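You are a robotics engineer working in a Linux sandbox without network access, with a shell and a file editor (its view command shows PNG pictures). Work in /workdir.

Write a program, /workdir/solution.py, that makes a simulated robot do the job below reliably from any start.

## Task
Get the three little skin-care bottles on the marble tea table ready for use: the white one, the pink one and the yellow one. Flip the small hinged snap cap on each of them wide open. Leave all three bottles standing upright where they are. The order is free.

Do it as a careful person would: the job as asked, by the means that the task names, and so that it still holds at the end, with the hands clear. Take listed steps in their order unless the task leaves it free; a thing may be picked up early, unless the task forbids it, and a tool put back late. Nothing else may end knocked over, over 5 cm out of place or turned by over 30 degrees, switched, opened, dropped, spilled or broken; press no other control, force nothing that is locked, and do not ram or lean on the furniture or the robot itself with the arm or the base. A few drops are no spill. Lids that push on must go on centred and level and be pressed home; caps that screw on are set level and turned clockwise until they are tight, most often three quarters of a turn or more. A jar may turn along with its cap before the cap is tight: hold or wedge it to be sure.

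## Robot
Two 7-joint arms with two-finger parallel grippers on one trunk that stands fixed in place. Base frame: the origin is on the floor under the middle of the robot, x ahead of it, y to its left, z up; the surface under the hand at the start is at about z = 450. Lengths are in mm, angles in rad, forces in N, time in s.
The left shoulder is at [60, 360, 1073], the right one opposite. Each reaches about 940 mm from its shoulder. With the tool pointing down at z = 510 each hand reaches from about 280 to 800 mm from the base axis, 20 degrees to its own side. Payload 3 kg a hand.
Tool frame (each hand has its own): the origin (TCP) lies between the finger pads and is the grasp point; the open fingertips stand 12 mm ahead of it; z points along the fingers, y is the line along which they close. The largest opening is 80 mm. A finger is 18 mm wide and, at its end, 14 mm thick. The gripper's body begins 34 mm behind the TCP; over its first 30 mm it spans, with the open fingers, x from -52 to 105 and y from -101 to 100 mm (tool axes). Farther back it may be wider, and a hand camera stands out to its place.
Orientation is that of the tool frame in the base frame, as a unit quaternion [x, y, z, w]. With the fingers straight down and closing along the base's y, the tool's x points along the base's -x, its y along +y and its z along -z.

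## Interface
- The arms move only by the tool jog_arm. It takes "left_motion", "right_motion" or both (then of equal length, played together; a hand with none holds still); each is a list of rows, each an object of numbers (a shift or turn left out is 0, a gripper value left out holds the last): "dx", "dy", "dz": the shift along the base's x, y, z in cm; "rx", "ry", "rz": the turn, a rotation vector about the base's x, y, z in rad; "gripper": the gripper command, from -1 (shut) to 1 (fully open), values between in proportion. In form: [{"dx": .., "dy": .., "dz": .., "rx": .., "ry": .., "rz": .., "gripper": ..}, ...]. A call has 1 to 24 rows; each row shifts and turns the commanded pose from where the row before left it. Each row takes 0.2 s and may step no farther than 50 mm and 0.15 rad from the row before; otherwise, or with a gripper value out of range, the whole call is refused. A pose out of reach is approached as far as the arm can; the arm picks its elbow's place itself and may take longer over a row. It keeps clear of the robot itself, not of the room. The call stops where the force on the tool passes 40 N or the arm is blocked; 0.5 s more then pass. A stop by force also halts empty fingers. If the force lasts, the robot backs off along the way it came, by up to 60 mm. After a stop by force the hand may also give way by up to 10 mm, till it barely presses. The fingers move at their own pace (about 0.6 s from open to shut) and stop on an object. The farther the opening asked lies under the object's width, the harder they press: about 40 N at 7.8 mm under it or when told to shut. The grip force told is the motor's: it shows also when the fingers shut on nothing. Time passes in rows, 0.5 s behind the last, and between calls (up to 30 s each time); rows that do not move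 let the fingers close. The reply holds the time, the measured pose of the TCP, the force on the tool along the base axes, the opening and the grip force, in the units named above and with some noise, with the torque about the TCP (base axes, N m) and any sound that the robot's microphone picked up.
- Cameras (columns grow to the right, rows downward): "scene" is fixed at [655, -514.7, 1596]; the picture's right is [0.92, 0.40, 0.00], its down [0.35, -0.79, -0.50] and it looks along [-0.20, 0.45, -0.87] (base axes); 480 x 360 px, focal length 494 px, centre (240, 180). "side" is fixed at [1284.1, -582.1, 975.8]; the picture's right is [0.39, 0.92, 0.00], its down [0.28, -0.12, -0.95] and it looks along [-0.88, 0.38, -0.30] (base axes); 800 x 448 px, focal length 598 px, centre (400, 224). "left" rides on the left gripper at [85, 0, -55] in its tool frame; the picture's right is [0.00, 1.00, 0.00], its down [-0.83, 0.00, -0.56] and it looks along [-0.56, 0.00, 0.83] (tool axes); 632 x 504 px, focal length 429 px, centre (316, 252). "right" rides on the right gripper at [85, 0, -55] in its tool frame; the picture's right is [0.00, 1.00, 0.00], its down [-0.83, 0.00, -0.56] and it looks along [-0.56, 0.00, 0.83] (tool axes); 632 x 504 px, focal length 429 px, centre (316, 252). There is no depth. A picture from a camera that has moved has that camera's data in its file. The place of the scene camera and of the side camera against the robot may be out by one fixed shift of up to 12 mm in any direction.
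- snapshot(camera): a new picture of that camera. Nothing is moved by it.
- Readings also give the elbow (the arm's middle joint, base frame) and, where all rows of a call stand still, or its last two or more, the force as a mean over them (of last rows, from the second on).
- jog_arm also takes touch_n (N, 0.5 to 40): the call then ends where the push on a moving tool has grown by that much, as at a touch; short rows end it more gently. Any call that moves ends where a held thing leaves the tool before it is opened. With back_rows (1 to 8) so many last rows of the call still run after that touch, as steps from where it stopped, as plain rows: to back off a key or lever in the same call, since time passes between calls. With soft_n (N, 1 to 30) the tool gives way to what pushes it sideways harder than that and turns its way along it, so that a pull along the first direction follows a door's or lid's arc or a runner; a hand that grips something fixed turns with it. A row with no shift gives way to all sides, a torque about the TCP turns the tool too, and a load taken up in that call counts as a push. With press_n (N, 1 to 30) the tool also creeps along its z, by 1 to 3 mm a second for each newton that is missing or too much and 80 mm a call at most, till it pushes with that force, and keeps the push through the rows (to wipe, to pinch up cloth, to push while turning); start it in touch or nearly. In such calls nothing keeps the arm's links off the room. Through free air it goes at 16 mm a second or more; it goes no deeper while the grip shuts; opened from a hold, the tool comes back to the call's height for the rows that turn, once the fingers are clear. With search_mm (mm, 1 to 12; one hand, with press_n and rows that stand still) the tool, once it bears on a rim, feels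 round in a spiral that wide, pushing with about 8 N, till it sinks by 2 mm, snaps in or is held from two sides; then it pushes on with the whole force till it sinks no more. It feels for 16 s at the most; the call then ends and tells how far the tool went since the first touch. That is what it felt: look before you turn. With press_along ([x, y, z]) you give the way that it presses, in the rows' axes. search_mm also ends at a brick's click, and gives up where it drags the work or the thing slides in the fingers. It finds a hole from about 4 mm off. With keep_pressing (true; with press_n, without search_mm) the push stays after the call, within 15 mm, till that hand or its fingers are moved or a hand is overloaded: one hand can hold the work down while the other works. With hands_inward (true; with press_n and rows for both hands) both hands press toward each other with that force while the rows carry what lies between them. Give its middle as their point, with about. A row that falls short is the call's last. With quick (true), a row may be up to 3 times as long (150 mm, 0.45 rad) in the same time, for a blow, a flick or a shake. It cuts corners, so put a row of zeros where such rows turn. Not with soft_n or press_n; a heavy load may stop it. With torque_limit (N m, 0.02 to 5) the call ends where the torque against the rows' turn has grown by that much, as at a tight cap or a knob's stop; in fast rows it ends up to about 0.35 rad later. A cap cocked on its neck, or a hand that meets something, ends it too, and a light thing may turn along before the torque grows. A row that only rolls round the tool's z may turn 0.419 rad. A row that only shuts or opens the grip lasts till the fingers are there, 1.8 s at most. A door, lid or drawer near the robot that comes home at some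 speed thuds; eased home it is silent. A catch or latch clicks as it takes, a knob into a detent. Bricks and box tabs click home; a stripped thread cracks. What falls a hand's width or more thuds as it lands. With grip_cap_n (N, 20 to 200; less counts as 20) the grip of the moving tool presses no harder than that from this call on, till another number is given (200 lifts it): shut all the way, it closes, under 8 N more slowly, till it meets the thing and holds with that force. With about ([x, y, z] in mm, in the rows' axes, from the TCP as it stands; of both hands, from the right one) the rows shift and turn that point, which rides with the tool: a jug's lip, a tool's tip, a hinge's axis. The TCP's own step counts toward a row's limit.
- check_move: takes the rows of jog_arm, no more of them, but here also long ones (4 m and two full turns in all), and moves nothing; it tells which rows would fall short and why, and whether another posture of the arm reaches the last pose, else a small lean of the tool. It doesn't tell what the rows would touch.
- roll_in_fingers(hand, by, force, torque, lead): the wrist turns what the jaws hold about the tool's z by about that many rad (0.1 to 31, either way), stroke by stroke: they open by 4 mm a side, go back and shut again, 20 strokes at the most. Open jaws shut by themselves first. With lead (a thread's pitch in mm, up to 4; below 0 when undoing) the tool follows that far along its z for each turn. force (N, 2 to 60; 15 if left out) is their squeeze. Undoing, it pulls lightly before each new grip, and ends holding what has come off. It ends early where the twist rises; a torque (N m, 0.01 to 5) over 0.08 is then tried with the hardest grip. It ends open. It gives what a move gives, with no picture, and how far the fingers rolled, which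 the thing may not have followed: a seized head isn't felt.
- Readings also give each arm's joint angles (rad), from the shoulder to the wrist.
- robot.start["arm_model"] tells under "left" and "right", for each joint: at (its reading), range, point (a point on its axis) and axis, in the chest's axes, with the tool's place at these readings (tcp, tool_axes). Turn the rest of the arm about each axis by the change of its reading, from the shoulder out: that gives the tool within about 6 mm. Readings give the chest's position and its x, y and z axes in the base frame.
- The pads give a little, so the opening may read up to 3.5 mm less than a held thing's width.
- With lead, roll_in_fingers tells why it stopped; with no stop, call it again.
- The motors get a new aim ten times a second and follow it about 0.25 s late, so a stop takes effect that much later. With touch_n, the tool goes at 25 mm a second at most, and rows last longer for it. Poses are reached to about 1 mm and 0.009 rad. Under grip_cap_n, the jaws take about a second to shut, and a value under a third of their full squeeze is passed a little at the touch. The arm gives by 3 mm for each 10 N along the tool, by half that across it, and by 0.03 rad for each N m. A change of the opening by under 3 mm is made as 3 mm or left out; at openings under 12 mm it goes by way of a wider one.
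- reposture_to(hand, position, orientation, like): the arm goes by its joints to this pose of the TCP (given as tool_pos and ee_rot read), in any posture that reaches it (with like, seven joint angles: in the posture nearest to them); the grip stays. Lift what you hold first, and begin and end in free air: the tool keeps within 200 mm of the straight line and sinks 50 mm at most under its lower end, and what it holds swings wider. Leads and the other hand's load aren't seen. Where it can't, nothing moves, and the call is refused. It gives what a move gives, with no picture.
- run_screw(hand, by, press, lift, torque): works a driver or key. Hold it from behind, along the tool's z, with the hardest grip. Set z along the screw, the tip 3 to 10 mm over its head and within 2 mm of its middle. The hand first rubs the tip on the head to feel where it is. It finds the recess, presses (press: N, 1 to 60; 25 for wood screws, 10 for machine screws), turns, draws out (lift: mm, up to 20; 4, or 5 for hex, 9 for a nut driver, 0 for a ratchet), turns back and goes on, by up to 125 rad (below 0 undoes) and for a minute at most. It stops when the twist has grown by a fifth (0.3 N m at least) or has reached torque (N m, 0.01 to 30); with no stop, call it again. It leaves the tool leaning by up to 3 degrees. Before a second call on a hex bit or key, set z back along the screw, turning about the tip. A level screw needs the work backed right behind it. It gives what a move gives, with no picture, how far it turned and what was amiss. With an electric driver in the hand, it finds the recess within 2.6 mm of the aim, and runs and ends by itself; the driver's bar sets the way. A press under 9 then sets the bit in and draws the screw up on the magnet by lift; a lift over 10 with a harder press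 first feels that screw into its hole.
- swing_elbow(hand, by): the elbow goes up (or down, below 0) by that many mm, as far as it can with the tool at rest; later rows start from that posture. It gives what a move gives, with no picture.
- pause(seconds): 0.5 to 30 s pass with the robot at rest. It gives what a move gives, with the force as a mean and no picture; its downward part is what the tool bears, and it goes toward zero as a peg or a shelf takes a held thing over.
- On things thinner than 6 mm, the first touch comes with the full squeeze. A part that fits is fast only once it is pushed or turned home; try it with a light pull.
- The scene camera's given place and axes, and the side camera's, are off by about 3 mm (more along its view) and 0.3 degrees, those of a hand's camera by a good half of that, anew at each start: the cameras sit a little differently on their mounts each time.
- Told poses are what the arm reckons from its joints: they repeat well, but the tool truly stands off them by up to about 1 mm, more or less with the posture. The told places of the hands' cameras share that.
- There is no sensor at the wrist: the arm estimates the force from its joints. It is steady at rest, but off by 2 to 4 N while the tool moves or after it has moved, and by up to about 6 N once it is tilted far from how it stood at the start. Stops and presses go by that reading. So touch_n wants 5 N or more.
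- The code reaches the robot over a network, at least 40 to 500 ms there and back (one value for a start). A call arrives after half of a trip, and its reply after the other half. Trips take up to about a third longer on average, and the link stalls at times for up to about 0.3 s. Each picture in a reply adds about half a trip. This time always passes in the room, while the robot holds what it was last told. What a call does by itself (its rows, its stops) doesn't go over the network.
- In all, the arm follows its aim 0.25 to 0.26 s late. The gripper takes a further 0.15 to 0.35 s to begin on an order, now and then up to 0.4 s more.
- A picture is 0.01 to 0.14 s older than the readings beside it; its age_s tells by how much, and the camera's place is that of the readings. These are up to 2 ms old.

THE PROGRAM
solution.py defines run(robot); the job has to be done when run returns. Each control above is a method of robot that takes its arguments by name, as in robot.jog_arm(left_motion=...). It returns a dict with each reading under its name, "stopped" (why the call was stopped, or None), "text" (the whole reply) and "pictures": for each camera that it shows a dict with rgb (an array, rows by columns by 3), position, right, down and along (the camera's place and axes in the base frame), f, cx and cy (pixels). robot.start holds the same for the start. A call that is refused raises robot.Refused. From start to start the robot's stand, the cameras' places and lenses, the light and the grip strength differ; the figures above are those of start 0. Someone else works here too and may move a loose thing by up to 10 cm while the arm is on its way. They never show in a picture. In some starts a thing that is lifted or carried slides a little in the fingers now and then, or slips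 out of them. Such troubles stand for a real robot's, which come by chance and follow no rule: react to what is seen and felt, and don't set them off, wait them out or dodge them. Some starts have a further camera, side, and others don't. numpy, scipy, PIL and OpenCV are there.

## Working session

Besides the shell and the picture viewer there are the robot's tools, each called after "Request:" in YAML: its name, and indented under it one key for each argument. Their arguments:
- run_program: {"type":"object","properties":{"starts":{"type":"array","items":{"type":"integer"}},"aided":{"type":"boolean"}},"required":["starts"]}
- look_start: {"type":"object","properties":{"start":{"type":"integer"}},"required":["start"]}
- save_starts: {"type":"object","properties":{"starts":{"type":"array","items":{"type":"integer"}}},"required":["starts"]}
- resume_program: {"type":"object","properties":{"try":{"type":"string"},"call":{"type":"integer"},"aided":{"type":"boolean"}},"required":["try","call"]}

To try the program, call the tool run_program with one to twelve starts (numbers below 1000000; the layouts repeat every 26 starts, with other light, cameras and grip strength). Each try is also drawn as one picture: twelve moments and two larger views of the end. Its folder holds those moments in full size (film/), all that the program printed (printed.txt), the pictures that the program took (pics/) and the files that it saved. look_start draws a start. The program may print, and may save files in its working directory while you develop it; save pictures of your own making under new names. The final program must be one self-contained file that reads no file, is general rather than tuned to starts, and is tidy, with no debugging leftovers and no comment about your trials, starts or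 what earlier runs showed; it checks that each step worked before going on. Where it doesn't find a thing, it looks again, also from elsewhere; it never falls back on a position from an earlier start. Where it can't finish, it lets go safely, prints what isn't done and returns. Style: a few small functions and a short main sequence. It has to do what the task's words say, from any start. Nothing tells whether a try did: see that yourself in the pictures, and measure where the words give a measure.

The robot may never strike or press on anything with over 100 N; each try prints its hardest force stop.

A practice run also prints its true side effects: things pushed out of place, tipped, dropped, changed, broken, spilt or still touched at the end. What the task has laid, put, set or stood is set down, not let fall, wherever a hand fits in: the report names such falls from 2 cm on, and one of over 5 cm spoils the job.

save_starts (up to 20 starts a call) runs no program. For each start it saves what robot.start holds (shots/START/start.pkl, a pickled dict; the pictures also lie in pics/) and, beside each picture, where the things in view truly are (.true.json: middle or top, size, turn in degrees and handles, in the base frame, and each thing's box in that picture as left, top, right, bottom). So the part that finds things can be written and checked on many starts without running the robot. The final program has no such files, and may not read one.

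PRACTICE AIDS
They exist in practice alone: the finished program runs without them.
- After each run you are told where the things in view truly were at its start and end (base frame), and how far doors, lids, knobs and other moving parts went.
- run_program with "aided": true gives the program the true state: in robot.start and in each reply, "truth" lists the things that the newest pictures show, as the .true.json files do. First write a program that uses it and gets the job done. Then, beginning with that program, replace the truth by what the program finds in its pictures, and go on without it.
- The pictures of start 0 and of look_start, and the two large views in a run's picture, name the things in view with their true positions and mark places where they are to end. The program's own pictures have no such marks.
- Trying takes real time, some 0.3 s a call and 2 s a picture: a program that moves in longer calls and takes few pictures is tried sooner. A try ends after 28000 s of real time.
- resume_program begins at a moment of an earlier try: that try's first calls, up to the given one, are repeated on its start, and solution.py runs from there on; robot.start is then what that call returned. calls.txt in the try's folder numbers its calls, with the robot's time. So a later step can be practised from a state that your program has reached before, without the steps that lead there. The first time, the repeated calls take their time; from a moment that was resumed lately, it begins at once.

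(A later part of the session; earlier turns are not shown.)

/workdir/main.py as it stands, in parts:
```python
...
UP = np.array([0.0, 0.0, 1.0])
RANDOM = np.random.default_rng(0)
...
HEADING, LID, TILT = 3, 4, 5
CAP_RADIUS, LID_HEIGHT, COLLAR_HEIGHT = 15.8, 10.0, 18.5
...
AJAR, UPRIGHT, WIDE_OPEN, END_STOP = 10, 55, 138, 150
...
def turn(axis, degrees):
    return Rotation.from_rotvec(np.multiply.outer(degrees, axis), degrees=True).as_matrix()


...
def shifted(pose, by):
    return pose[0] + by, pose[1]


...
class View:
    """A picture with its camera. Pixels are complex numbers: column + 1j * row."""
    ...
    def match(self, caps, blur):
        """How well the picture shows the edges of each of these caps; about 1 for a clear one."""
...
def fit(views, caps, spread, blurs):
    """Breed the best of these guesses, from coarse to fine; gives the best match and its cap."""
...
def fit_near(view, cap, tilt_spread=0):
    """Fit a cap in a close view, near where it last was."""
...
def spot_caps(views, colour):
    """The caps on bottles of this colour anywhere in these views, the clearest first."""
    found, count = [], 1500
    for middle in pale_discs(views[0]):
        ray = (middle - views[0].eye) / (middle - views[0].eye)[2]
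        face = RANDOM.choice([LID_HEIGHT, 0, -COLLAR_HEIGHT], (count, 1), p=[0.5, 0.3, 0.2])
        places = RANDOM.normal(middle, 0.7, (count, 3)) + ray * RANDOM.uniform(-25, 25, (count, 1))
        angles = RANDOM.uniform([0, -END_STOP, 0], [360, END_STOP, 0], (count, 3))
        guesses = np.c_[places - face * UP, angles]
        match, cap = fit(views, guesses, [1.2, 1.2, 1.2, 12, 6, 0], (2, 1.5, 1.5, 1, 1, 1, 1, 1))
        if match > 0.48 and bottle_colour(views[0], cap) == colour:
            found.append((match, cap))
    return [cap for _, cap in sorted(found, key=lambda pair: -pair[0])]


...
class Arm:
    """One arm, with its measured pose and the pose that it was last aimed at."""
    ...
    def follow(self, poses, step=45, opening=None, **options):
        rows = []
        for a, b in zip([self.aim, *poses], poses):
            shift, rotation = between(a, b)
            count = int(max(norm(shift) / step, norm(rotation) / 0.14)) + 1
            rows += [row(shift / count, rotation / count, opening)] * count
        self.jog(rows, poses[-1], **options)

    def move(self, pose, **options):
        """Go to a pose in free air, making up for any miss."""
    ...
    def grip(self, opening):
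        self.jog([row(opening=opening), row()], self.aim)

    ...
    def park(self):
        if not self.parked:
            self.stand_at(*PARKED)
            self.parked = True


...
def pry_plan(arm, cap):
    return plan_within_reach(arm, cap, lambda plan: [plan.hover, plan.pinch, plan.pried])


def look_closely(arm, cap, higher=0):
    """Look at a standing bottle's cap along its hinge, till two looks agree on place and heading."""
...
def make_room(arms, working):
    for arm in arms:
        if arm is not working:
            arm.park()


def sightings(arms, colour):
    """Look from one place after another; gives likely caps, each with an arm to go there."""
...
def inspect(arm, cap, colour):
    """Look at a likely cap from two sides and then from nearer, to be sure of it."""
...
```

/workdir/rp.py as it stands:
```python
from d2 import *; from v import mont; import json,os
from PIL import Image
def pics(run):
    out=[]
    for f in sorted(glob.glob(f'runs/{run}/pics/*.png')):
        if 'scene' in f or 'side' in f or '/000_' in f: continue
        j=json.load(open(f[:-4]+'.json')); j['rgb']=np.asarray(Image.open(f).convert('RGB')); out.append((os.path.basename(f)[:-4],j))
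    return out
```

View /tmp/a.png

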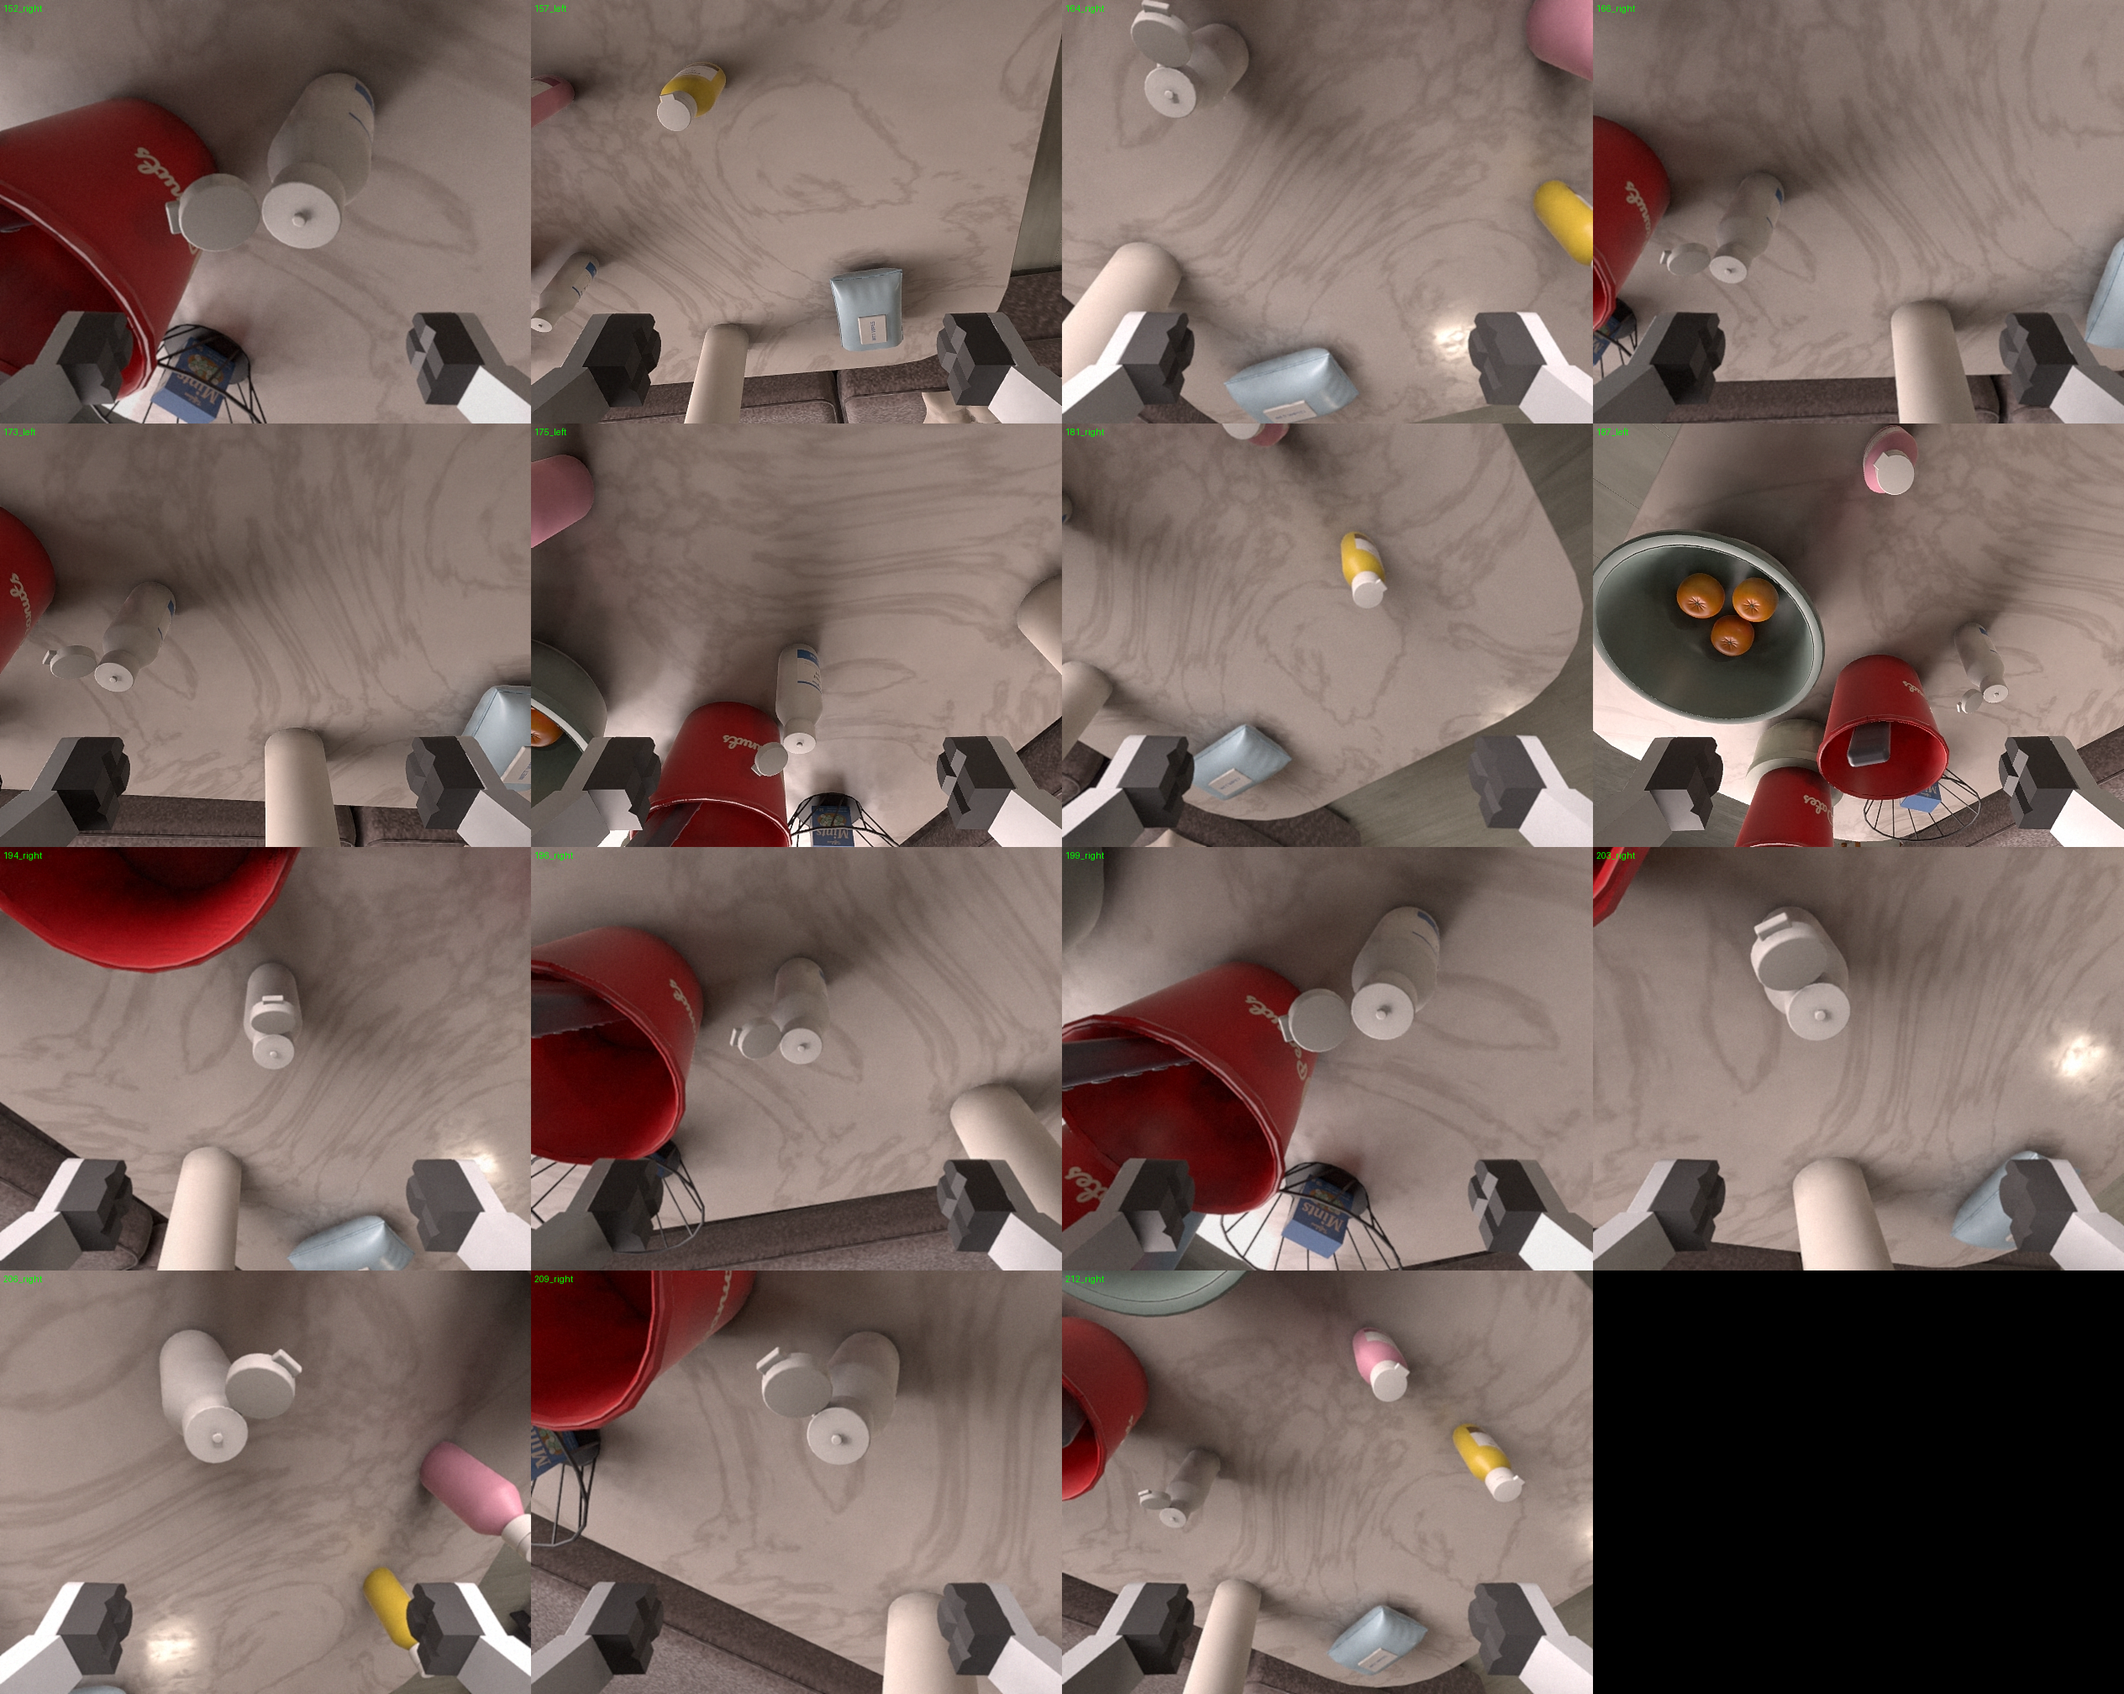

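```bash
cd /workdir && cp main.py solution.py && cat d2.py t7.py; cat > t16.py <<'E'
from rp import *
import solution as S
P=dict(pics('020_start11'))
true=np.array([716,-137,588,55,150,0.])
vs=[View(P[n]) for n in ('194_right','196_right')]
for k in range(3):
    r=S.spot_caps(vs,'white'); print([ (c.round().tolist(), round(np.mean([v.match(c[None],1)[0] for v in vs]),2)) for c in r])
g=true+S.RANDOM.normal(size=(1500,6))*[1,1,1,3,3,0]
print('true',S.fit(vs,g,[1,1,1,3,3,0],(2,1.5,1,1,1,1)))
for n in ('199_right','203_right','206_right','209_right'):
    v=View(P[n]); print(n,S.fit_near(v,true.copy()), S.fit_near(v,r[0].copy()))
E
python t16.py
```

```text
import pickle,glob,numpy as np,cv2
from solution import *
import solution as S
KEYS = {'yellow':'baby oil','pink':'face lotion','white':'hand gel'}
def truecap(T,col):
    t = T[KEYS[col]+' bottle lid']; f = -np.cross(np.array(t['axis'],float), UP); h=np.degrees(np.arctan2(f[1],f[0]))
    return np.r_[np.array(t['pivot'])+16.5*level(h), h, t['now'], T.get(KEYS[col]+' bottle',{}).get('tilt',0)]
def draw(view,cap,half=110,zoom=2,col=(0,255,0)):
    A,B,seen=placed_edges(cap[None],view.eye); a,b=view.pixels(A)[0],view.pixels(B)[0]; c=view.pixels(cap[:3])
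    M=np.array([[zoom,0,(half-c.real)*zoom],[0,zoom,(half-c.imag)*zoom]]); im=cv2.warpAffine(view.rgb,M,(2*half*zoom,)*2).astype(np.uint8)
    P=lambda z:(int(round((z.real-c.real+half)*zoom)),int(round((z.imag-c.imag+half)*zoom)))
    for p,q,s in zip(a,b,seen[0]):
        if s: cv2.line(im,P(p),P(p+(q-p)*0.5),col,1)
    return im
def err(cap,t):
    d=cap-t; f=level(t[3]); return np.r_[d[:3]@f,d[:3]@np.cross(UP,f),d[2],(d[3]+180)%360-180,d[4],d[5]]
np.set_printoptions(precision=1,suppress=True,linewidth=150); cv2.setNumThreads(1)
from d2 import *; from v import mont; import time,sys
from multiprocessing import Pool
def spot_all(views):
    out=[]; of,ob=S.fit,S.bottle_colour
    def f(*a):
        m,c=of(*a); out.append((m,ob(views[0],c),c)); return m,c
    S.fit=f; S.spot_caps(views,'x'); S.fit=of
    return sorted(out,key=lambda x:-x[0])
def one(f):
    run=f.split('/')[1]; L=pickle.load(open(f,'rb')); R=[]; TT={}
    for e in L[::-1]: TT.update(e[3])
    for k,(tag,arm,pic,T,*_) in enumerate(L):
        if tag=='survey': vs=[View(pic)]; kind='survey'
        elif 'inspect0' in tag: vs=[View(pic),View(L[k+1][2])]; kind='inspect'
        else: continue
        v=vs[0]; truth={c:truecap({**TT,**T},c) for c in KEYS if KEYS[c]+' bottle lid' in TT}; hit=set()
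        for s,colour,c in spot_all(vs):
            who=[k for k,t in truth.items() if abs(v.pixels(t[:3])-v.pixels(c[:3]))<12]; who=who[0] if who else None
            if who in hit and who: continue
            hit.add(who); R.append((run,kind if kind=='survey' or who in (None,tag.split()[0]) else 'other',who,colour,s,None,err(c,truth[who]) if who else c,draw(v,c,half=50,zoom=2)))
        for c,t in truth.items():
            px=v.pixels(t[:3]+10*UP)
            if c not in hit and 15<px.real<617 and 15<px.imag<490 and not (px.imag>365 and abs(px.real-316)>145): print('missed',run,arm,tag,k,c,np.round(px),round(t[4],1))
    return R
if __name__=='__main__':
  R=sum(Pool(2).map(one,sorted(glob.glob('runs/%s/log.pkl'%sys.argv[1]))),[])
  q=lambda a:np.percentile(a,[0,5,50,95,100]).round(2).tolist()
  for kind in ('survey','inspect'):
    for who in list(KEYS)+[None]:
      r=[x for x in R if x[2]==who and x[1]==kind and (who or x[3])]
      if not r: continue
      print(kind,who,len(r),'wrong colour',sum(x[3]!=who for x in r),'fit',q([x[4] for x in r]),'' if who else [round(max([x[4] for x in r if x[3]==c]+[0]),2) for c in KEYS])
      if who: print('   err',[q([x[6][i] for x in r])[::2] for i in range(5)])
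  bad=sorted([x for x in R if x[2] is None and x[3]],key=lambda x:-x[4])[:16]; weak=sorted([x for x in R if x[2] and x[1]!='other'],key=lambda x:x[4]-(x[2]!=x[3])-(abs(x[6][3])>20))[:16]
  mont([('%s %s %s %.2f'%(x[0][9:],x[1],x[3],x[4]),x[7]) for x in bad+weak],8)
[([716.0, -138.0, 588.0, 55.0, 150.0, 0.0], np.float64(0.8))]
[([715.0, -138.0, 579.0, 42.0, 0.0, 0.0], np.float64(0.51))]
[([716.0, -138.0, 578.0, 42.0, 0.0, 0.0], np.float64(0.51))]
true (np.float64(0.8028038372283876), array([ 716. , -138.2,  587.8,   54.4,  150. ,    0. ]))
199_right (np.float64(1.0677907756342442), array([ 716. , -136.5,  591.3,   55.3,  149.7,    0. ])) (np.float64(0.7991864274772383), array([ 720.1, -143. ,  571.5,  304.8,   23.9,    0. ]))
203_right (np.float64(1.0162780482895746), array([ 715.2, -139.5,  589.3,   55. ,  148.2,    0. ])) (np.float64(0.9812896132744412), array([ 715.7, -138.6,  587.2,   55.1,  150. ,    0. ]))
206_right (np.float64(1.0749035702472172), array([ 715.4, -140.4,  589.3,   55.4,  148.9,    0. ])) (np.float64(1.0294006887321017), array([ 714.7, -139.3,  586.8,   55.7,  149.9,    0. ]))
209_right (np.float64(0.8511257951530312), array([ 714.9, -138.5,  588.3,   54.1,  147.3,    0. ])) (np.float64(0.8140615841295068), array([ 721.5, -138.1,  570.9,    4.5,   25.3,    0. ]))
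```

```bash
cd /workdir && python - <<'E'
s=open('main.py').read()
old=s[s.index("        face = RANDOM.choice("):s.index("        match, cap = fit(views, guesses, [1.2")]
new='''        places = RANDOM.normal(middle, 0.7, (count, 3)) + ray * RANDOM.uniform(-25, 25, (count, 1))
        angles = RANDOM.uniform([0, -2 * END_STOP, 0], [360, 1.5 * END_STOP, 0], (count, 3))
        guesses = np.c_[places, angles]
        # The disc is the top of a shut lid, the top of an open collar, or a collar's lower rim.
        top = LID_HEIGHT * (guesses[:, LID] < AJAR)
        guesses[:, 2] -= np.where(RANDOM.random(count) < 0.8, top, -COLLAR_HEIGHT)
'''
s=s.replace(old,new); open('main.py','w').write(s)
E
cat > t17.py <<'E'
from rp import *
import solution as S
from multiprocessing import Pool
import re,sys
def one(run):
    P=pics(run); out=[]
    # inspect pairs: two successive pictures of one hand at about the same height over the lids
    for (n,a),(m,b) in zip(P,P[1:]):
        if n[4:]==m[4:] and int(m[:3])-int(n[:3])<=3 and abs(a['position'][2]-b['position'][2])<3 and 800<a['position'][2]<845 and np.dot(a['right'],b['right'])<0.6:
            vs=[View(a),View(b)]; res=[]
            centre=np.array(a['position'])+275*np.array(a['along'])
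            for k in range(4):
                R=[]; of=S.fit
                def f(*x):
                    r=of(*x); R.append(r); return r
                S.fit=f; S.spot_caps(vs,'x'); S.fit=of
                R=[r for r in R if norm(r[1][:3]-centre)<70]
                res.append(max(R,key=lambda r:r[0]) if R else (0,np.zeros(6)))
            best=max(res,key=lambda r:r[0])
            out.append((run,n,round(best[0],2),best[1].round().tolist(),sum(r[0]<best[0]-0.06 for r in res)))
    return out
R=sum(Pool(2).map(one,sys.argv[1:]),[])
for r in R: print(*r)
print('misses',sum(r[-1] for r in R),'of',4*len(R))
E
nproc; time python t17.py 020_start11 020_start101 | tail -40; cp main.py solution.py; time python t17.py 020_start11 020_start101
```

```text
2
020_start11 011_right 0.69 [715.0, -140.0, 588.0, 56.0, 0.0, 0.0] 0
020_start11 062_right 0.86 [716.0, -138.0, 587.0, 53.0, 28.0, 0.0] 0
020_start11 105_left 0 [0.0, 0.0, 0.0, 0.0, 0.0, 0.0] 0
020_start11 133_right 0.68 [716.0, -140.0, 588.0, 53.0, 61.0, 0.0] 3
020_start11 164_right 0 [0.0, 0.0, 0.0, 0.0, 0.0, 0.0] 0
020_start11 173_left 0 [0.0, 0.0, 0.0, 0.0, 0.0, 0.0] 0
020_start11 194_right 0.79 [716.0, -138.0, 587.0, 55.0, 150.0, 0.0] 3
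020_start11 219_left 0.95 [430.0, -31.0, 589.0, 178.0, 1.0, 0.0] 0
020_start11 251_right 0.9 [430.0, -30.0, 588.0, 177.0, 27.0, 0.0] 0
020_start11 278_left 0.97 [430.0, -31.0, 589.0, 181.0, 66.0, 0.0] 0
020_start11 302_right 0.97 [429.0, -30.0, 588.0, 180.0, 145.0, 0.0] 0
020_start11 318_right 0.94 [449.0, 169.0, 578.0, 177.0, 0.0, 0.0] 0
020_start11 342_left 0.96 [442.0, 168.0, 579.0, 180.0, 1.0, 0.0] 0
020_start11 391_right 0.61 [441.0, 169.0, 584.0, 185.0, 47.0, 0.0] 2
020_start11 414_left 0.98 [443.0, 174.0, 579.0, 182.0, 65.0, 0.0] 2
020_start11 443_right 0.96 [442.0, 174.0, 578.0, 180.0, 145.0, 0.0] 1
020_start101 011_right 0.61 [715.0, -140.0, 588.0, 54.0, 0.0, 0.0] 0
020_start101 063_right 0.83 [716.0, -139.0, 588.0, 53.0, 28.0, 0.0] 1
020_start101 106_left 0 [0.0, 0.0, 0.0, 0.0, 0.0, 0.0] 0
020_start101 134_right 0.68 [716.0, -139.0, 589.0, 55.0, 65.0, 0.0] 3
020_start101 180_right 0.5 [716.0, -140.0, 578.0, 345.0, 5.0, 0.0] 0
020_start101 203_left 0.91 [430.0, -30.0, 589.0, 182.0, 0.0, 0.0] 0
020_start101 254_right 0.92 [429.0, -25.0, 587.0, 180.0, 44.0, 0.0] 0
020_start101 282_left 0.77 [428.0, -25.0, 589.0, 180.0, 67.0, 0.0] 1
020_start101 307_right 0.99 [429.0, -25.0, 588.0, 181.0, 147.0, 0.0] 0
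020_start101 323_right 0.91 [450.0, 170.0, 579.0, 180.0, 2.0, 0.0] 0
020_start101 355_left 0.93 [450.0, 170.0, 579.0, 178.0, 28.0, 0.0] 3
020_start101 381_right 0.8 [450.0, 170.0, 577.0, 181.0, 67.0, 0.0] 3
020_start101 404_left 1.0 [450.0, 169.0, 579.0, 180.0, 146.0, 0.0] 1
misses 23 of 116
Still running in the background as job /tmp/bash_jobs.1000/d37621278885 (pid 4012).
real	8m40.693s
user	15m19.466s
sys	0m41.077s
```

```bash
tail -31 /tmp/bash_jobs.1000/d37621278885/stdout
```

```text
misses 23 of 116
020_start11 011_right 0.69 [715.0, -140.0, 588.0, 55.0, 0.0, 0.0] 0
020_start11 062_right 0.82 [715.0, -139.0, 589.0, 53.0, 23.0, 0.0] 2
020_start11 105_left 0 [0.0, 0.0, 0.0, 0.0, 0.0, 0.0] 0
020_start11 133_right 0.69 [716.0, -138.0, 586.0, 54.0, 63.0, 0.0] 3
020_start11 164_right 0 [0.0, 0.0, 0.0, 0.0, 0.0, 0.0] 0
020_start11 173_left 0 [0.0, 0.0, 0.0, 0.0, 0.0, 0.0] 0
020_start11 194_right 0.8 [715.0, -138.0, 589.0, 55.0, 150.0, 0.0] 1
020_start11 219_left 0.94 [430.0, -31.0, 589.0, 178.0, 0.0, 0.0] 0
020_start11 251_right 0.9 [430.0, -30.0, 588.0, 178.0, 27.0, 0.0] 0
020_start11 278_left 0.98 [430.0, -31.0, 589.0, 180.0, 66.0, 0.0] 0
020_start11 302_right 0.97 [429.0, -30.0, 588.0, 180.0, 145.0, 0.0] 0
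020_start11 318_right 0.94 [449.0, 169.0, 578.0, 179.0, 0.0, 0.0] 0
020_start11 342_left 0.97 [442.0, 168.0, 579.0, 179.0, 1.0, 0.0] 0
020_start11 391_right 0.62 [441.0, 170.0, 583.0, 182.0, 49.0, 0.0] 3
020_start11 414_left 0.99 [443.0, 174.0, 580.0, 181.0, 64.0, 0.0] 1
020_start11 443_right 0.97 [442.0, 174.0, 578.0, 181.0, 146.0, 0.0] 0
020_start101 011_right 0.61 [715.0, -140.0, 588.0, 54.0, 1.0, 0.0] 0
020_start101 063_right 0.84 [717.0, -139.0, 588.0, 54.0, 27.0, 0.0] 0
020_start101 106_left 0 [0.0, 0.0, 0.0, 0.0, 0.0, 0.0] 0
020_start101 134_right 0.67 [716.0, -139.0, 588.0, 56.0, 66.0, 0.0] 3
020_start101 180_right 0.78 [716.0, -140.0, 588.0, 55.0, 148.0, 0.0] 1
020_start101 203_left 0.91 [430.0, -30.0, 588.0, 182.0, 0.0, 0.0] 0
020_start101 254_right 0.92 [429.0, -25.0, 587.0, 182.0, 44.0, 0.0] 1
020_start101 282_left 0.77 [428.0, -25.0, 589.0, 180.0, 67.0, 0.0] 1
020_start101 307_right 1.0 [429.0, -26.0, 589.0, 181.0, 146.0, 0.0] 0
020_start101 323_right 0.91 [450.0, 170.0, 579.0, 178.0, 1.0, 0.0] 0
020_start101 355_left 0.91 [449.0, 170.0, 581.0, 183.0, 26.0, 0.0] 1
020_start101 381_right 0.51 [450.0, 164.0, 590.0, 167.0, 55.0, 0.0] 1
020_start101 404_left 1.0 [450.0, 169.0, 579.0, 180.0, 147.0, 0.0] 0
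misses 18 of 116
```

```bash
cd /workdir && cat > dev2.py <<'E'

# ---- dev: move the bottles first
_run=run
SETS=[{'white':((-60,75),25),'pink':((80,50),-28),'yellow':((-70,70),28)},
      {'white':((55,80),-25),'pink':((-95,10),28),'yellow':((95,-20),-28)},
      {'white':((-95,20),-20),'pink':((0,98),15),'yellow':((40,90),60)},
      {'white':((70,30),15),'pink':((60,60),100),'yellow':((-60,-60),-100)}]
def run(robot):
    import os
    k=int(abs(robot.start['right_tool_pos'][0]*10)+abs(robot.start['left_tool_pos'][1]*10))%4
    print('SET',k)
    arms=[Arm(robot,'right'),Arm(robot,'left')]
    for colour in ('yellow','white','pink'):
        shift,rot=SETS[k][colour]
        for arm,cap in sightings(arms,colour):
            try:
                make_room(arms,arm)
                cap=look_closely(arm,inspect(arm,cap,colour))
                plan=pry_plan(arm,cap)
                arm.move(plan.hover,opening=60); arm.move(plan.pinch,step=12); arm.grip(0)
                R=turn(UP,rot); s=np.r_[shift,0]
                goal=(cap[:3]+s+R@(plan.pinch[0]-cap[:3]),R@plan.axes)
                arm.follow([shifted(plan.pinch,8*UP),shifted(goal,8*UP)],step=15)
                arm.follow([shifted(goal,0.5*UP)],step=3); arm.grip(60); arm.follow([shifted(arm.aim,50*UP)])
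                print('moved',colour,(cap[:3]+s).round(),round(cap[3]+rot))
                break
            except Trouble as t: print('prelude',t)
    for arm in arms: arm.park()
    robot.start=dict(robot.start,**{k:v for k,v in robot.pause(seconds=0.5).items() if k.startswith(('left_','right_'))})
    _run(robot)
E
cat main.py dev2.py > solution.py; python - <<'E'
import pickle,glob
for f in sorted(glob.glob('shots/*/start.pkl'),key=lambda f:int(f.split('/')[1])):
    s=pickle.load(open(f,'rb')); print(f.split('/')[1],int(abs(s['right_tool_pos'][0]*10)+abs(s['left_tool_pos'][1]*10))%4,s['right_tool_pos'],s['left_tool_pos'])
E
```

```text
0 3 [337.8, -674.2, 809.3] [662.0, 211.3, 814.1]
1 2 [565.3, -195.9, 816.3] [553.6, 252.9, 818.1]
2 0 [543.5, -275.0, 808.0] [569.0, 233.3, 789.6]
3 2 [575.3, -352.6, 761.7] [524.3, 221.3, 859.3]
4 0 [494.6, -165.9, 842.8] [561.1, 369.4, 763.7]
5 3 [651.2, -205.0, 758.5] [629.9, 211.5, 753.0]
6 2 [506.6, -238.3, 836.0] [539.8, 148.8, 807.6]
7 2 [669.4, -184.3, 775.7] [571.1, 353.2, 760.0]
8 3 [600.0, -313.5, 753.2] [602.2, 299.5, 826.6]
9 3 [591.9, -313.2, 825.1] [520.8, 206.8, 835.2]
10 2 [576.0, -760.4, 833.8] [606.4, 303.4, 826.1]
11 1 [507.6, -236.5, 844.1] [631.2, 230.1, 800.0]
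12 0 [534.3, -128.9, 837.9] [594.7, 312.5, 756.9]
13 2 [524.6, -266.2, 779.6] [612.9, 207.6, 768.1]
14 3 [557.4, -121.9, 826.4] [529.9, 234.5, 821.6]
15 1 [644.7, -234.0, 763.6] [617.5, 239.8, 858.0]
16 2 [584.7, -146.9, 832.8] [543.6, 295.1, 851.2]
17 2 [602.9, -202.9, 857.8] [589.4, 183.7, 794.1]
18 3 [576.4, -759.5, 812.5] [590.3, 254.3, 787.1]
19 2 [570.3, -241.0, 794.6] [592.2, 317.1, 812.8]
20 2 [536.5, -806.5, 846.8] [552.3, 175.7, 802.1]
21 0 [544.7, -264.3, 757.6] [617.9, 327.3, 855.2]
22 2 [610.4, -301.7, 840.2] [633.7, 221.4, 787.4]
23 2 [491.9, -203.7, 853.4] [501.1, 203.5, 842.4]
24 0 [609.1, -297.1, 803.8] [594.5, 197.3, 769.4]
25 3 [634.1, -272.4, 820.1] [650.3, 230.2, 776.6]
```

Request:
run_program:
  starts: [4,15,6,8]
  aided: true

```text
start 4: the program ran to its end; ended at 495 s after 290 calls; force stops 0; side effects: flip was pushed out of place; table lotion was pushed out of place; flip was pushed out of place; picture: runs/021_start4/film.png
truly, at the start (base frame, mm): hand gel bottle lid middle [715.0, -89.0, 593.0], turned to -0.0 degrees (shut 0.0, open 150.0); face lotion bottle lid middle [429.0, 20.0, 593.0], turned to -0.0 degrees (shut 0.0, open 150.0); baby oil bottle lid middle [449.0, 220.0, 583.0], turned to -0.0 degrees (shut 0.0, open 150.0); baby oil bottle middle [450.0, 220.0, 514.0], turned -90.0 degrees; remote control middle [641.0, -243.0, 565.0], turned 145.0 degrees; fruit bowl middle [395.0, -280.0, 509.0], turned 145.0 degrees; mandarin middle [415.0, -240.0, 477.0], turned -80.0 degrees; face lotion bottle middle [430.0, 20.0, 519.0], turned -90.0 degrees; snack tub middle [680.0, -270.0, 530.0], turned 145.0 degrees; mandarin middle [421.0, -316.0, 477.0], turned -130.0 degrees; hand gel bottle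 middle [715.0, -90.0, 519.0], turned 145.0 degrees; mandarin middle [353.0, -285.0, 477.0], turned -180.0 degrees; snack tub middle [665.0, -485.0, 618.0], turned 145.0 degrees; wipes pack middle [900.0, 400.0, 487.0], turned 180.0 degrees
truly, at the end (base frame, mm): hand gel bottle lid middle [654.0, -41.0, 595.0], turned to 143.3 degrees (shut 0.0, open 150.0); face lotion bottle lid middle [541.0, 54.0, 594.0], turned to 146.4 degrees (shut 0.0, open 150.0); baby oil bottle lid middle [408.0, 306.0, 584.0], turned to 147.4 degrees (shut 0.0, open 150.0); snack tub middle [665.0, -485.0, 618.0], turned 145.0 degrees; water flask cap middle [790.0, -600.0, 730.0], turned 145.0 degrees; food tub lid middle [665.0, -485.0, 542.0], turned 145.0 degrees
truly, parts that move: hand gel bottle lid turns from 0 (shut) to 150 (open) degrees: -0 at the start, -0 to 143.3 on the way, 143.3 at the end; face lotion bottle lid turns from 0 (shut) to 150 (open) degrees: -0 at the start, -0 to 146.4 on the way, 146.4 at the end; baby oil bottle lid turns from 0 (shut) to 150 (open) degrees: -0 at the start, -0 to 147.4 on the way, 147.4 at the end
SET 0
moved yellow [381. 286. 581.] 208
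moved white [651. -11. 592.] 79
moved pink [511.  66. 591.] 152
white bottle: right hand to [648. -18.]
  the lid stands at 0 degrees
  the lid stands at 37 degrees
  the lid stands at 53 degrees
  the lid stands at 53 degrees
  the lid stands at 57 degrees
  the lid stands at 145 degrees
pink bottle: right hand to [511.  68.]
  the lid stands at 0 degrees
  the lid stands at 27 degrees
  the lid stands at 67 degrees
  the lid stands at 147 degrees
yellow bottle: right hand to [380. 290.]
  the lid stands at 0 degrees
  the lid stands at 27 degrees
  the lid stands at 69 degrees
  the lid stands at 148 degrees
All three caps are wide open.

start 15: the program ran to its end; ended at 481 s after 274 calls; force stops 1, the hardest at 40 N; side effects: flip was pushed out of place; flip was pushed out of place; picture: runs/021_start15/film.png
truly, at the start (base frame, mm): hand gel bottle lid middle [715.0, -140.0, 593.0], turned to -0.0 degrees (shut 0.0, open 150.0); face lotion bottle lid middle [429.0, -30.0, 593.0], turned to -0.0 degrees (shut 0.0, open 150.0); baby oil bottle lid middle [449.0, 170.0, 583.0], turned to -0.0 degrees (shut 0.0, open 150.0); remote control middle [641.0, -293.0, 565.0], turned 145.0 degrees; snack tub middle [680.0, -320.0, 530.0], turned 145.0 degrees; hand gel bottle middle [715.0, -140.0, 519.0], turned 145.0 degrees; snack tub middle [665.0, -535.0, 618.0], turned 145.0 degrees; food tub lid middle [665.0, -535.0, 542.0], turned 145.0 degrees; mandarin middle [415.0, -290.0, 477.0], turned -80.0 degrees; fruit bowl middle [395.0, -330.0, 509.0], turned 145.0 degrees; face lotion bottle middle [430.0, -30.0, 519.0], turned -90.0 degrees; baby oil bottle middle [450.0, 170.0, 514.0], turned -90.0 degrees; food tub middle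 [665.0, -535.0, 497.0], turned 145.0 degrees; mandarin middle [353.0, -335.0, 477.0], turned 180.0 degrees; wire bowl middle [910.0, -450.0, 496.0], turned 145.0 degrees; mints box middle [910.0, -450.0, 489.0], turned -160.0 degrees
truly, at the end (base frame, mm): hand gel bottle lid middle [705.0, -148.0, 593.0], turned to 150.0 degrees (shut 0.0, open 150.0); face lotion bottle lid middle [365.0, -4.0, 594.0], turned to 147.1 degrees (shut 0.0, open 150.0); baby oil bottle lid middle [574.0, 133.0, 583.0], turned to 150.0 degrees (shut 0.0, open 150.0); snack tub middle [665.0, -535.0, 618.0], turned 145.0 degrees; water flask cap middle [790.0, -650.0, 730.0], turned 145.0 degrees; food tub lid middle [665.0, -535.0, 542.0], turned 145.0 degrees; fruit bowl middle [395.0, -330.0, 509.0], turned 145.0 degrees; mandarin middle [421.0, -366.0, 477.0], turned -130.0 degrees; remote control middle [641.0, -293.0, 565.0], turned 145.0 degrees
truly, parts that move: hand gel bottle lid turns from 0 (shut) to 150 (open) degrees: -0 at the start, -0 to 150 on the way, 150 at the end; face lotion bottle lid turns from 0 (shut) to 150 (open) degrees: -0 at the start, -0 to 147.1 on the way, 147.1 at the end; baby oil bottle lid turns from 0 (shut) to 150 (open) degrees: -0 at the start, -0 to 150 on the way, 150 at the end
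SET 1
moved yellow [544. 150. 580.] 151
moved white [770. -57. 591.] 29
moved pink [335. -20. 590.] 208
white bottle: right hand to [ 720. -121.]
  the lid stands at 1 degrees
  stopped in row 9 (right hand): the force on the tool passed its limit at 40 N (the readings are from after the stop); the commanded pose is now the measured one
white bottle: right hand to [ 722. -120.]
  the lid stands at 7 degrees
  the lid stands at 29 degrees
  the lid stands at 66 degrees
  the lid stands at 150 degrees
pink bottle: left hand to [336. -20.]
  the lid stands at 0 degrees
  the lid stands at 26 degrees
  the lid stands at 69 degrees
  the lid stands at 148 degrees
yellow bottle: left hand to [550. 157.]
  the lid stands at 0 degrees
  the lid stands at 30 degrees
  the lid stands at 70 degrees
  the lid stands at 149 degrees
All three caps are wide open.

start 6: the program ran to its end; ended at 512 s after 253 calls; force stops 0; side effects: table lotion was pushed out of place; flip was pushed out of place; flip was pushed out of place; picture: runs/021_start6/film.png
truly, at the start (base frame, mm): hand gel bottle lid middle [715.0, -189.0, 593.0], turned to -0.0 degrees (shut 0.0, open 150.0); face lotion bottle lid middle [429.0, -80.0, 593.0], turned to -0.0 degrees (shut 0.0, open 150.0); baby oil bottle lid middle [449.0, 120.0, 583.0], turned to -0.0 degrees (shut 0.0, open 150.0); baby oil bottle middle [450.0, 120.0, 514.0], turned -90.0 degrees; remote control middle [641.0, -343.0, 565.0], turned 145.0 degrees; face lotion bottle middle [430.0, -80.0, 519.0], turned -90.0 degrees; fruit bowl middle [395.0, -380.0, 509.0], turned 145.0 degrees; mandarin middle [415.0, -340.0, 477.0], turned -80.0 degrees; snack tub middle [680.0, -370.0, 530.0], turned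 145.0 degrees; hand gel bottle middle [715.0, -190.0, 519.0], turned 145.0 degrees; mandarin middle [421.0, -416.0, 477.0], turned -130.0 degrees; mandarin middle [353.0, -385.0, 477.0], turned -180.0 degrees; snack tub middle [665.0, -585.0, 618.0], turned 145.0 degrees
truly, at the end (base frame, mm): hand gel bottle lid middle [594.0, -190.0, 593.0], turned to 150.0 degrees (shut 0.0, open 150.0); face lotion bottle lid middle [464.0, 28.0, 593.0], turned to 150.0 degrees (shut 0.0, open 150.0); baby oil bottle lid middle [509.0, 239.0, 585.0], turned to 143.9 degrees (shut 0.0, open 150.0); snack tub middle [665.0, -585.0, 618.0], turned 145.0 degrees; food tub lid middle [665.0, -585.0, 542.0], turned 145.0 degrees; water flask cap middle [790.0, -700.0, 730.0], turned 145.0 degrees; fruit bowl middle [395.0, -380.0, 509.0], turned 145.0 degrees; remote control middle [641.0, -343.0, 565.0], turned 145.0 degrees; mandarin middle [421.0, -416.0, 477.0], turned -130.0 degrees; mandarin middle [353.0, -385.0, 477.0], turned -180.0 degrees; mandarin middle [415.0, -340.0, 477.0], turned -80.0 degrees
truly, parts that move: hand gel bottle lid turns from 0 (shut) to 150 (open) degrees: -0 at the start, -0 to 150 on the way, 150 at the end; face lotion bottle lid turns from 0 (shut) to 150 (open) degrees: -0 at the start, -0 to 150 on the way, 150 at the end; baby oil bottle lid turns from 0 (shut) to 150 (open) degrees: -0 at the start, -0 to 143.9 on the way, 143.9 at the end
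SET 2
moved yellow [492. 211. 575.] 240
moved white [ 620. -171.  585.] 34
moved pink [431.  21. 591.] 194
white bottle: right hand to [ 616. -169.]
  the lid stands at 0 degrees
  the lid stands at 26 degrees
  the lid stands at 74 degrees
  the lid stands at 150 degrees
pink bottle: right hand to [432.  17.]
  the lid stands at 0 degrees
  the lid stands at 25 degrees
  the lid stands at 78 degrees
  the lid stands at 150 degrees
yellow bottle: right hand to [493. 211.]
  the lid stands at 0 degrees
  the lid stands at 24 degrees
  the cap is out of reach
yellow bottle: left hand to [493. 211.]
  the lid stands at 75 degrees
  the lid stands at 143 degrees
All three caps are wide open.

start 8: the program ran to its end; ended at 458 s after 250 calls; force stops 0; side effects: flip was pushed out of place; flip was pushed out of place; picture: runs/021_start8/film.png
truly, at the start (base frame, mm): hand gel bottle lid middle [715.0, -140.0, 593.0], turned to -0.0 degrees (shut 0.0, open 150.0); face lotion bottle lid middle [429.0, -30.0, 593.0], turned to -0.0 degrees (shut 0.0, open 150.0); baby oil bottle lid middle [449.0, 170.0, 583.0], turned to -0.0 degrees (shut 0.0, open 150.0); remote control middle [641.0, -293.0, 565.0], turned 145.0 degrees; snack tub middle [680.0, -320.0, 530.0], turned 145.0 degrees; snack tub middle [665.0, -535.0, 618.0], turned 145.0 degrees; food tub lid middle [665.0, -535.0, 542.0], turned 145.0 degrees; hand gel bottle middle [715.0, -140.0, 519.0], turned 145.0 degrees; fruit bowl middle [395.0, -330.0, 509.0], turned 145.0 degrees; mandarin middle [415.0, -290.0, 477.0], turned -80.0 degrees; mandarin middle [421.0, -366.0, 477.0], turned -130.0 degrees; food tub middle [665.0, -535.0, 497.0], turned 145.0 degrees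; mandarin middle [353.0, -335.0, 477.0], turned 180.0 degrees; baby oil bottle middle [450.0, 170.0, 514.0], turned -90.0 degrees; face lotion bottle middle [430.0, -30.0, 519.0], turned -90.0 degrees; water flask middle [790.0, -650.0, 597.0], turned 145.0 degrees
truly, at the end (base frame, mm): hand gel bottle lid middle [728.0, -158.0, 593.0], turned to 150.0 degrees (shut 0.0, open 150.0); face lotion bottle lid middle [490.0, 55.0, 593.0], turned to 150.0 degrees (shut 0.0, open 150.0); baby oil bottle lid middle [386.0, 77.0, 584.0], turned to 147.8 degrees (shut 0.0, open 150.0); snack tub middle [665.0, -535.0, 618.0], turned 145.0 degrees; water flask cap middle [790.0, -650.0, 730.0], turned 145.0 degrees; food tub lid middle [665.0, -535.0, 542.0], turned 145.0 degrees; fruit bowl middle [395.0, -330.0, 509.0], turned 145.0 degrees; mandarin middle [421.0, -366.0, 477.0], turned -130.0 degrees; remote control middle [641.0, -293.0, 565.0], turned 145.0 degrees
truly, parts that move: hand gel bottle lid turns from 0 (shut) to 150 (open) degrees: -0 at the start, -0 to 150 on the way, 150 at the end; face lotion bottle lid turns from 0 (shut) to 150 (open) degrees: -0 at the start, -0 to 150 on the way, 150 at the end; baby oil bottle lid turns from 0 (shut) to 150 (open) degrees: -0 at the start, -0 to 147.8 on the way, 147.8 at the end
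SET 3
moved yellow [391. 108. 580.] 80
moved white [ 782. -111.  591.] 70
moved pink [491.  32. 589.] 280
white bottle: right hand to [ 737. -130.]
  the lid stands at 1 degrees
  the lid stands at 27 degrees
  the lid stands at 70 degrees
  the lid stands at 150 degrees
pink bottle: right hand to [495.  21.]
  no such bottle stands here
pink bottle: left hand to [495.  21.]
  the lid stands at 2 degrees
  the lid stands at 30 degrees
  the lid stands at 70 degrees
  the lid stands at 150 degrees
yellow bottle: right hand to [392. 106.]
  the lid stands at 0 degrees
  the lid stands at 40 degrees
  the lid stands at 68 degrees
  the lid stands at 150 degrees
All three caps are wide open.
```

```bash
cd /workdir && cp main.py solution.py && sed -n 85,150p runs/021_start4/calls.txt | cut -c1-150; echo; sed -n 85,125p runs/021_start15/calls.txt | cut -c1-150; ls runs/021_start4/pics | grep png | tr '\n' ' '; echo; ls runs/021_start15/pics | grep png | tr '\n' ' '; ls runs/021_start15
```

```text
85 142.8 s reposture_to
86 144.2 s jog_arm
87 145.4 s pause
88 147.1 s jog_arm
89 147.9 s reposture_to
90 148.9 s jog_arm
91 151.7 s reposture_to
92 151.9 s snapshot
93 156.7 s jog_arm
94 158.9 s reposture_to
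95 160.8 s jog_arm
96 161.1 s snapshot
97 163.7 s jog_arm
98 163.9 s snapshot
99 170.7 s check_move
100 172.0 s jog_arm
101 172.2 s snapshot
102 173.5 s check_move
103 174.6 s jog_arm
104 174.8 s snapshot
105 176.1 s check_move
106 177.4 s jog_arm
107 177.6 s snapshot
108 178.9 s check_move
109 180.3 s jog_arm
110 183.2 s jog_arm
111 184.8 s jog_arm
112 187.1 s jog_arm
113 189.6 s jog_arm
114 192.1 s jog_arm
115 192.3 s snapshot
116 197.0 s jog_arm
117 198.9 s jog_arm
118 199.1 s snapshot
119 203.2 s jog_arm
120 204.1 s jog_arm
121 205.0 s jog_arm
122 205.2 s check_move
123 206.8 s jog_arm
124 207.0 s snapshot
125 208.5 s check_move
126 209.9 s jog_arm
127 212.6 s jog_arm
128 216.5 s jog_arm
129 218.6 s jog_arm
130 218.8 s check_move
131 220.2 s jog_arm
132 220.4 s snapshot
133 221.9 s check_move
134 223.3 s jog_arm
135 226.0 s jog_arm
136 229.9 s jog_arm
137 231.8 s jog_arm
138 232.1 s check_move
139 233.5 s jog_arm
140 234.4 s jog_arm
141 234.6 s snapshot
142 236.1 s check_move
143 237.5 s jog_arm
144 240.2 s jog_arm
145 244.1 s jog_arm
146 246.1 s jog_arm
147 246.3 s check_move
148 247.7 s jog_arm
149 247.9 s snapshot
150 249.4 s check_move

85 151.7 s jog_arm
86 154.2 s reposture_to
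87 156.0 s jog_arm
88 156.2 s snapshot
89 158.8 s jog_arm
90 158.9 s snapshot
91 166.0 s check_move
92 166.2 s check_move
93 167.8 s jog_arm
94 168.0 s snapshot
95 169.3 s check_move
96 169.5 s check_move
97 170.7 s jog_arm
98 170.9 s snapshot
99 172.2 s check_move
100 172.4 s check_move
101 173.8 s jog_arm
102 176.7 s jog_arm
103 178.7 s jog_arm
104 181.0 s jog_arm
105 183.7 s jog_arm
106 185.2 s jog_arm
107 187.2 s jog_arm
108 190.0 s reposture_to
109 191.5 s jog_arm
110 192.3 s jog_arm
111 194.5 s reposture_to
112 194.7 s snapshot
113 199.5 s jog_arm
114 202.8 s reposture_to
115 203.8 s jog_arm
116 206.5 s reposture_to
117 208.3 s jog_arm
118 208.5 s snapshot
119 211.1 s jog_arm
120 211.3 s snapshot
121 219.8 s check_move
122 220.1 s check_move
123 221.6 s jog_arm
124 221.8 s snapshot
125 223.4 s check_move
000_left.png 000_right.png 000_scene.png 000_side.png 006_right.png 011_right.png 014_right.png 018_right.png 022_right.png 025_right.png 040_right.png 045_right.png 048_right.png 053_right.png 056_right.png 060_right.png 075_right.png 080_right.png 083_right.png 087_right.png 090_right.png 094_right.png 114_right.png 119_right.png 121_right.png 125_right.png 128_right.png 131_right.png 141_right.png 144_right.png 151_right.png 160_right.png 170_right.png 179_right.png 188_right.png 191_right.png 196_right.png 199_right.png 203_right.png 206_right.png 209_right.png 218_right.png 221_right.png 228_right.png 237_right.png 245_right.png 249_right.png 254_left.png 260_right.png 265_left.png 271_right.png 275_right.png 277_right.png 281_right.png 286_right.png 290_right.png 299_right.png 303_right.png 310_right.png 320_right.png 330_right.png 
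000_left.png 000_right.png 000_scene.png 000_side.png 006_right.png 011_right.png 014_right.png 018_right.png 022_right.png 037_right.png 042_right.png 045_right.png 049_right.png 052_right.png 068_right.png 076_left.png 078_left.png 082_left.png 085_left.png 106_right.png 111_right.png 113_right.png 118_right.png 122_right.png 138_left.png 145_right.png 148_right.png 152_right.png 157_right.png 167_right.png 170_right.png 178_right.png 189_right.png 202_right.png 205_right.png 212_left.png 214_left.png 218_left.png 221_left.png 230_left.png 233_left.png 238_left.png 248_left.png 257_left.png 262_right.png 269_left.png 272_left.png 275_left.png 280_left.png 288_left.png 292_left.png 297_left.png 305_left.png 314_left.png calls.txt
film
film.png
pics
printed.txt
solution.py
```

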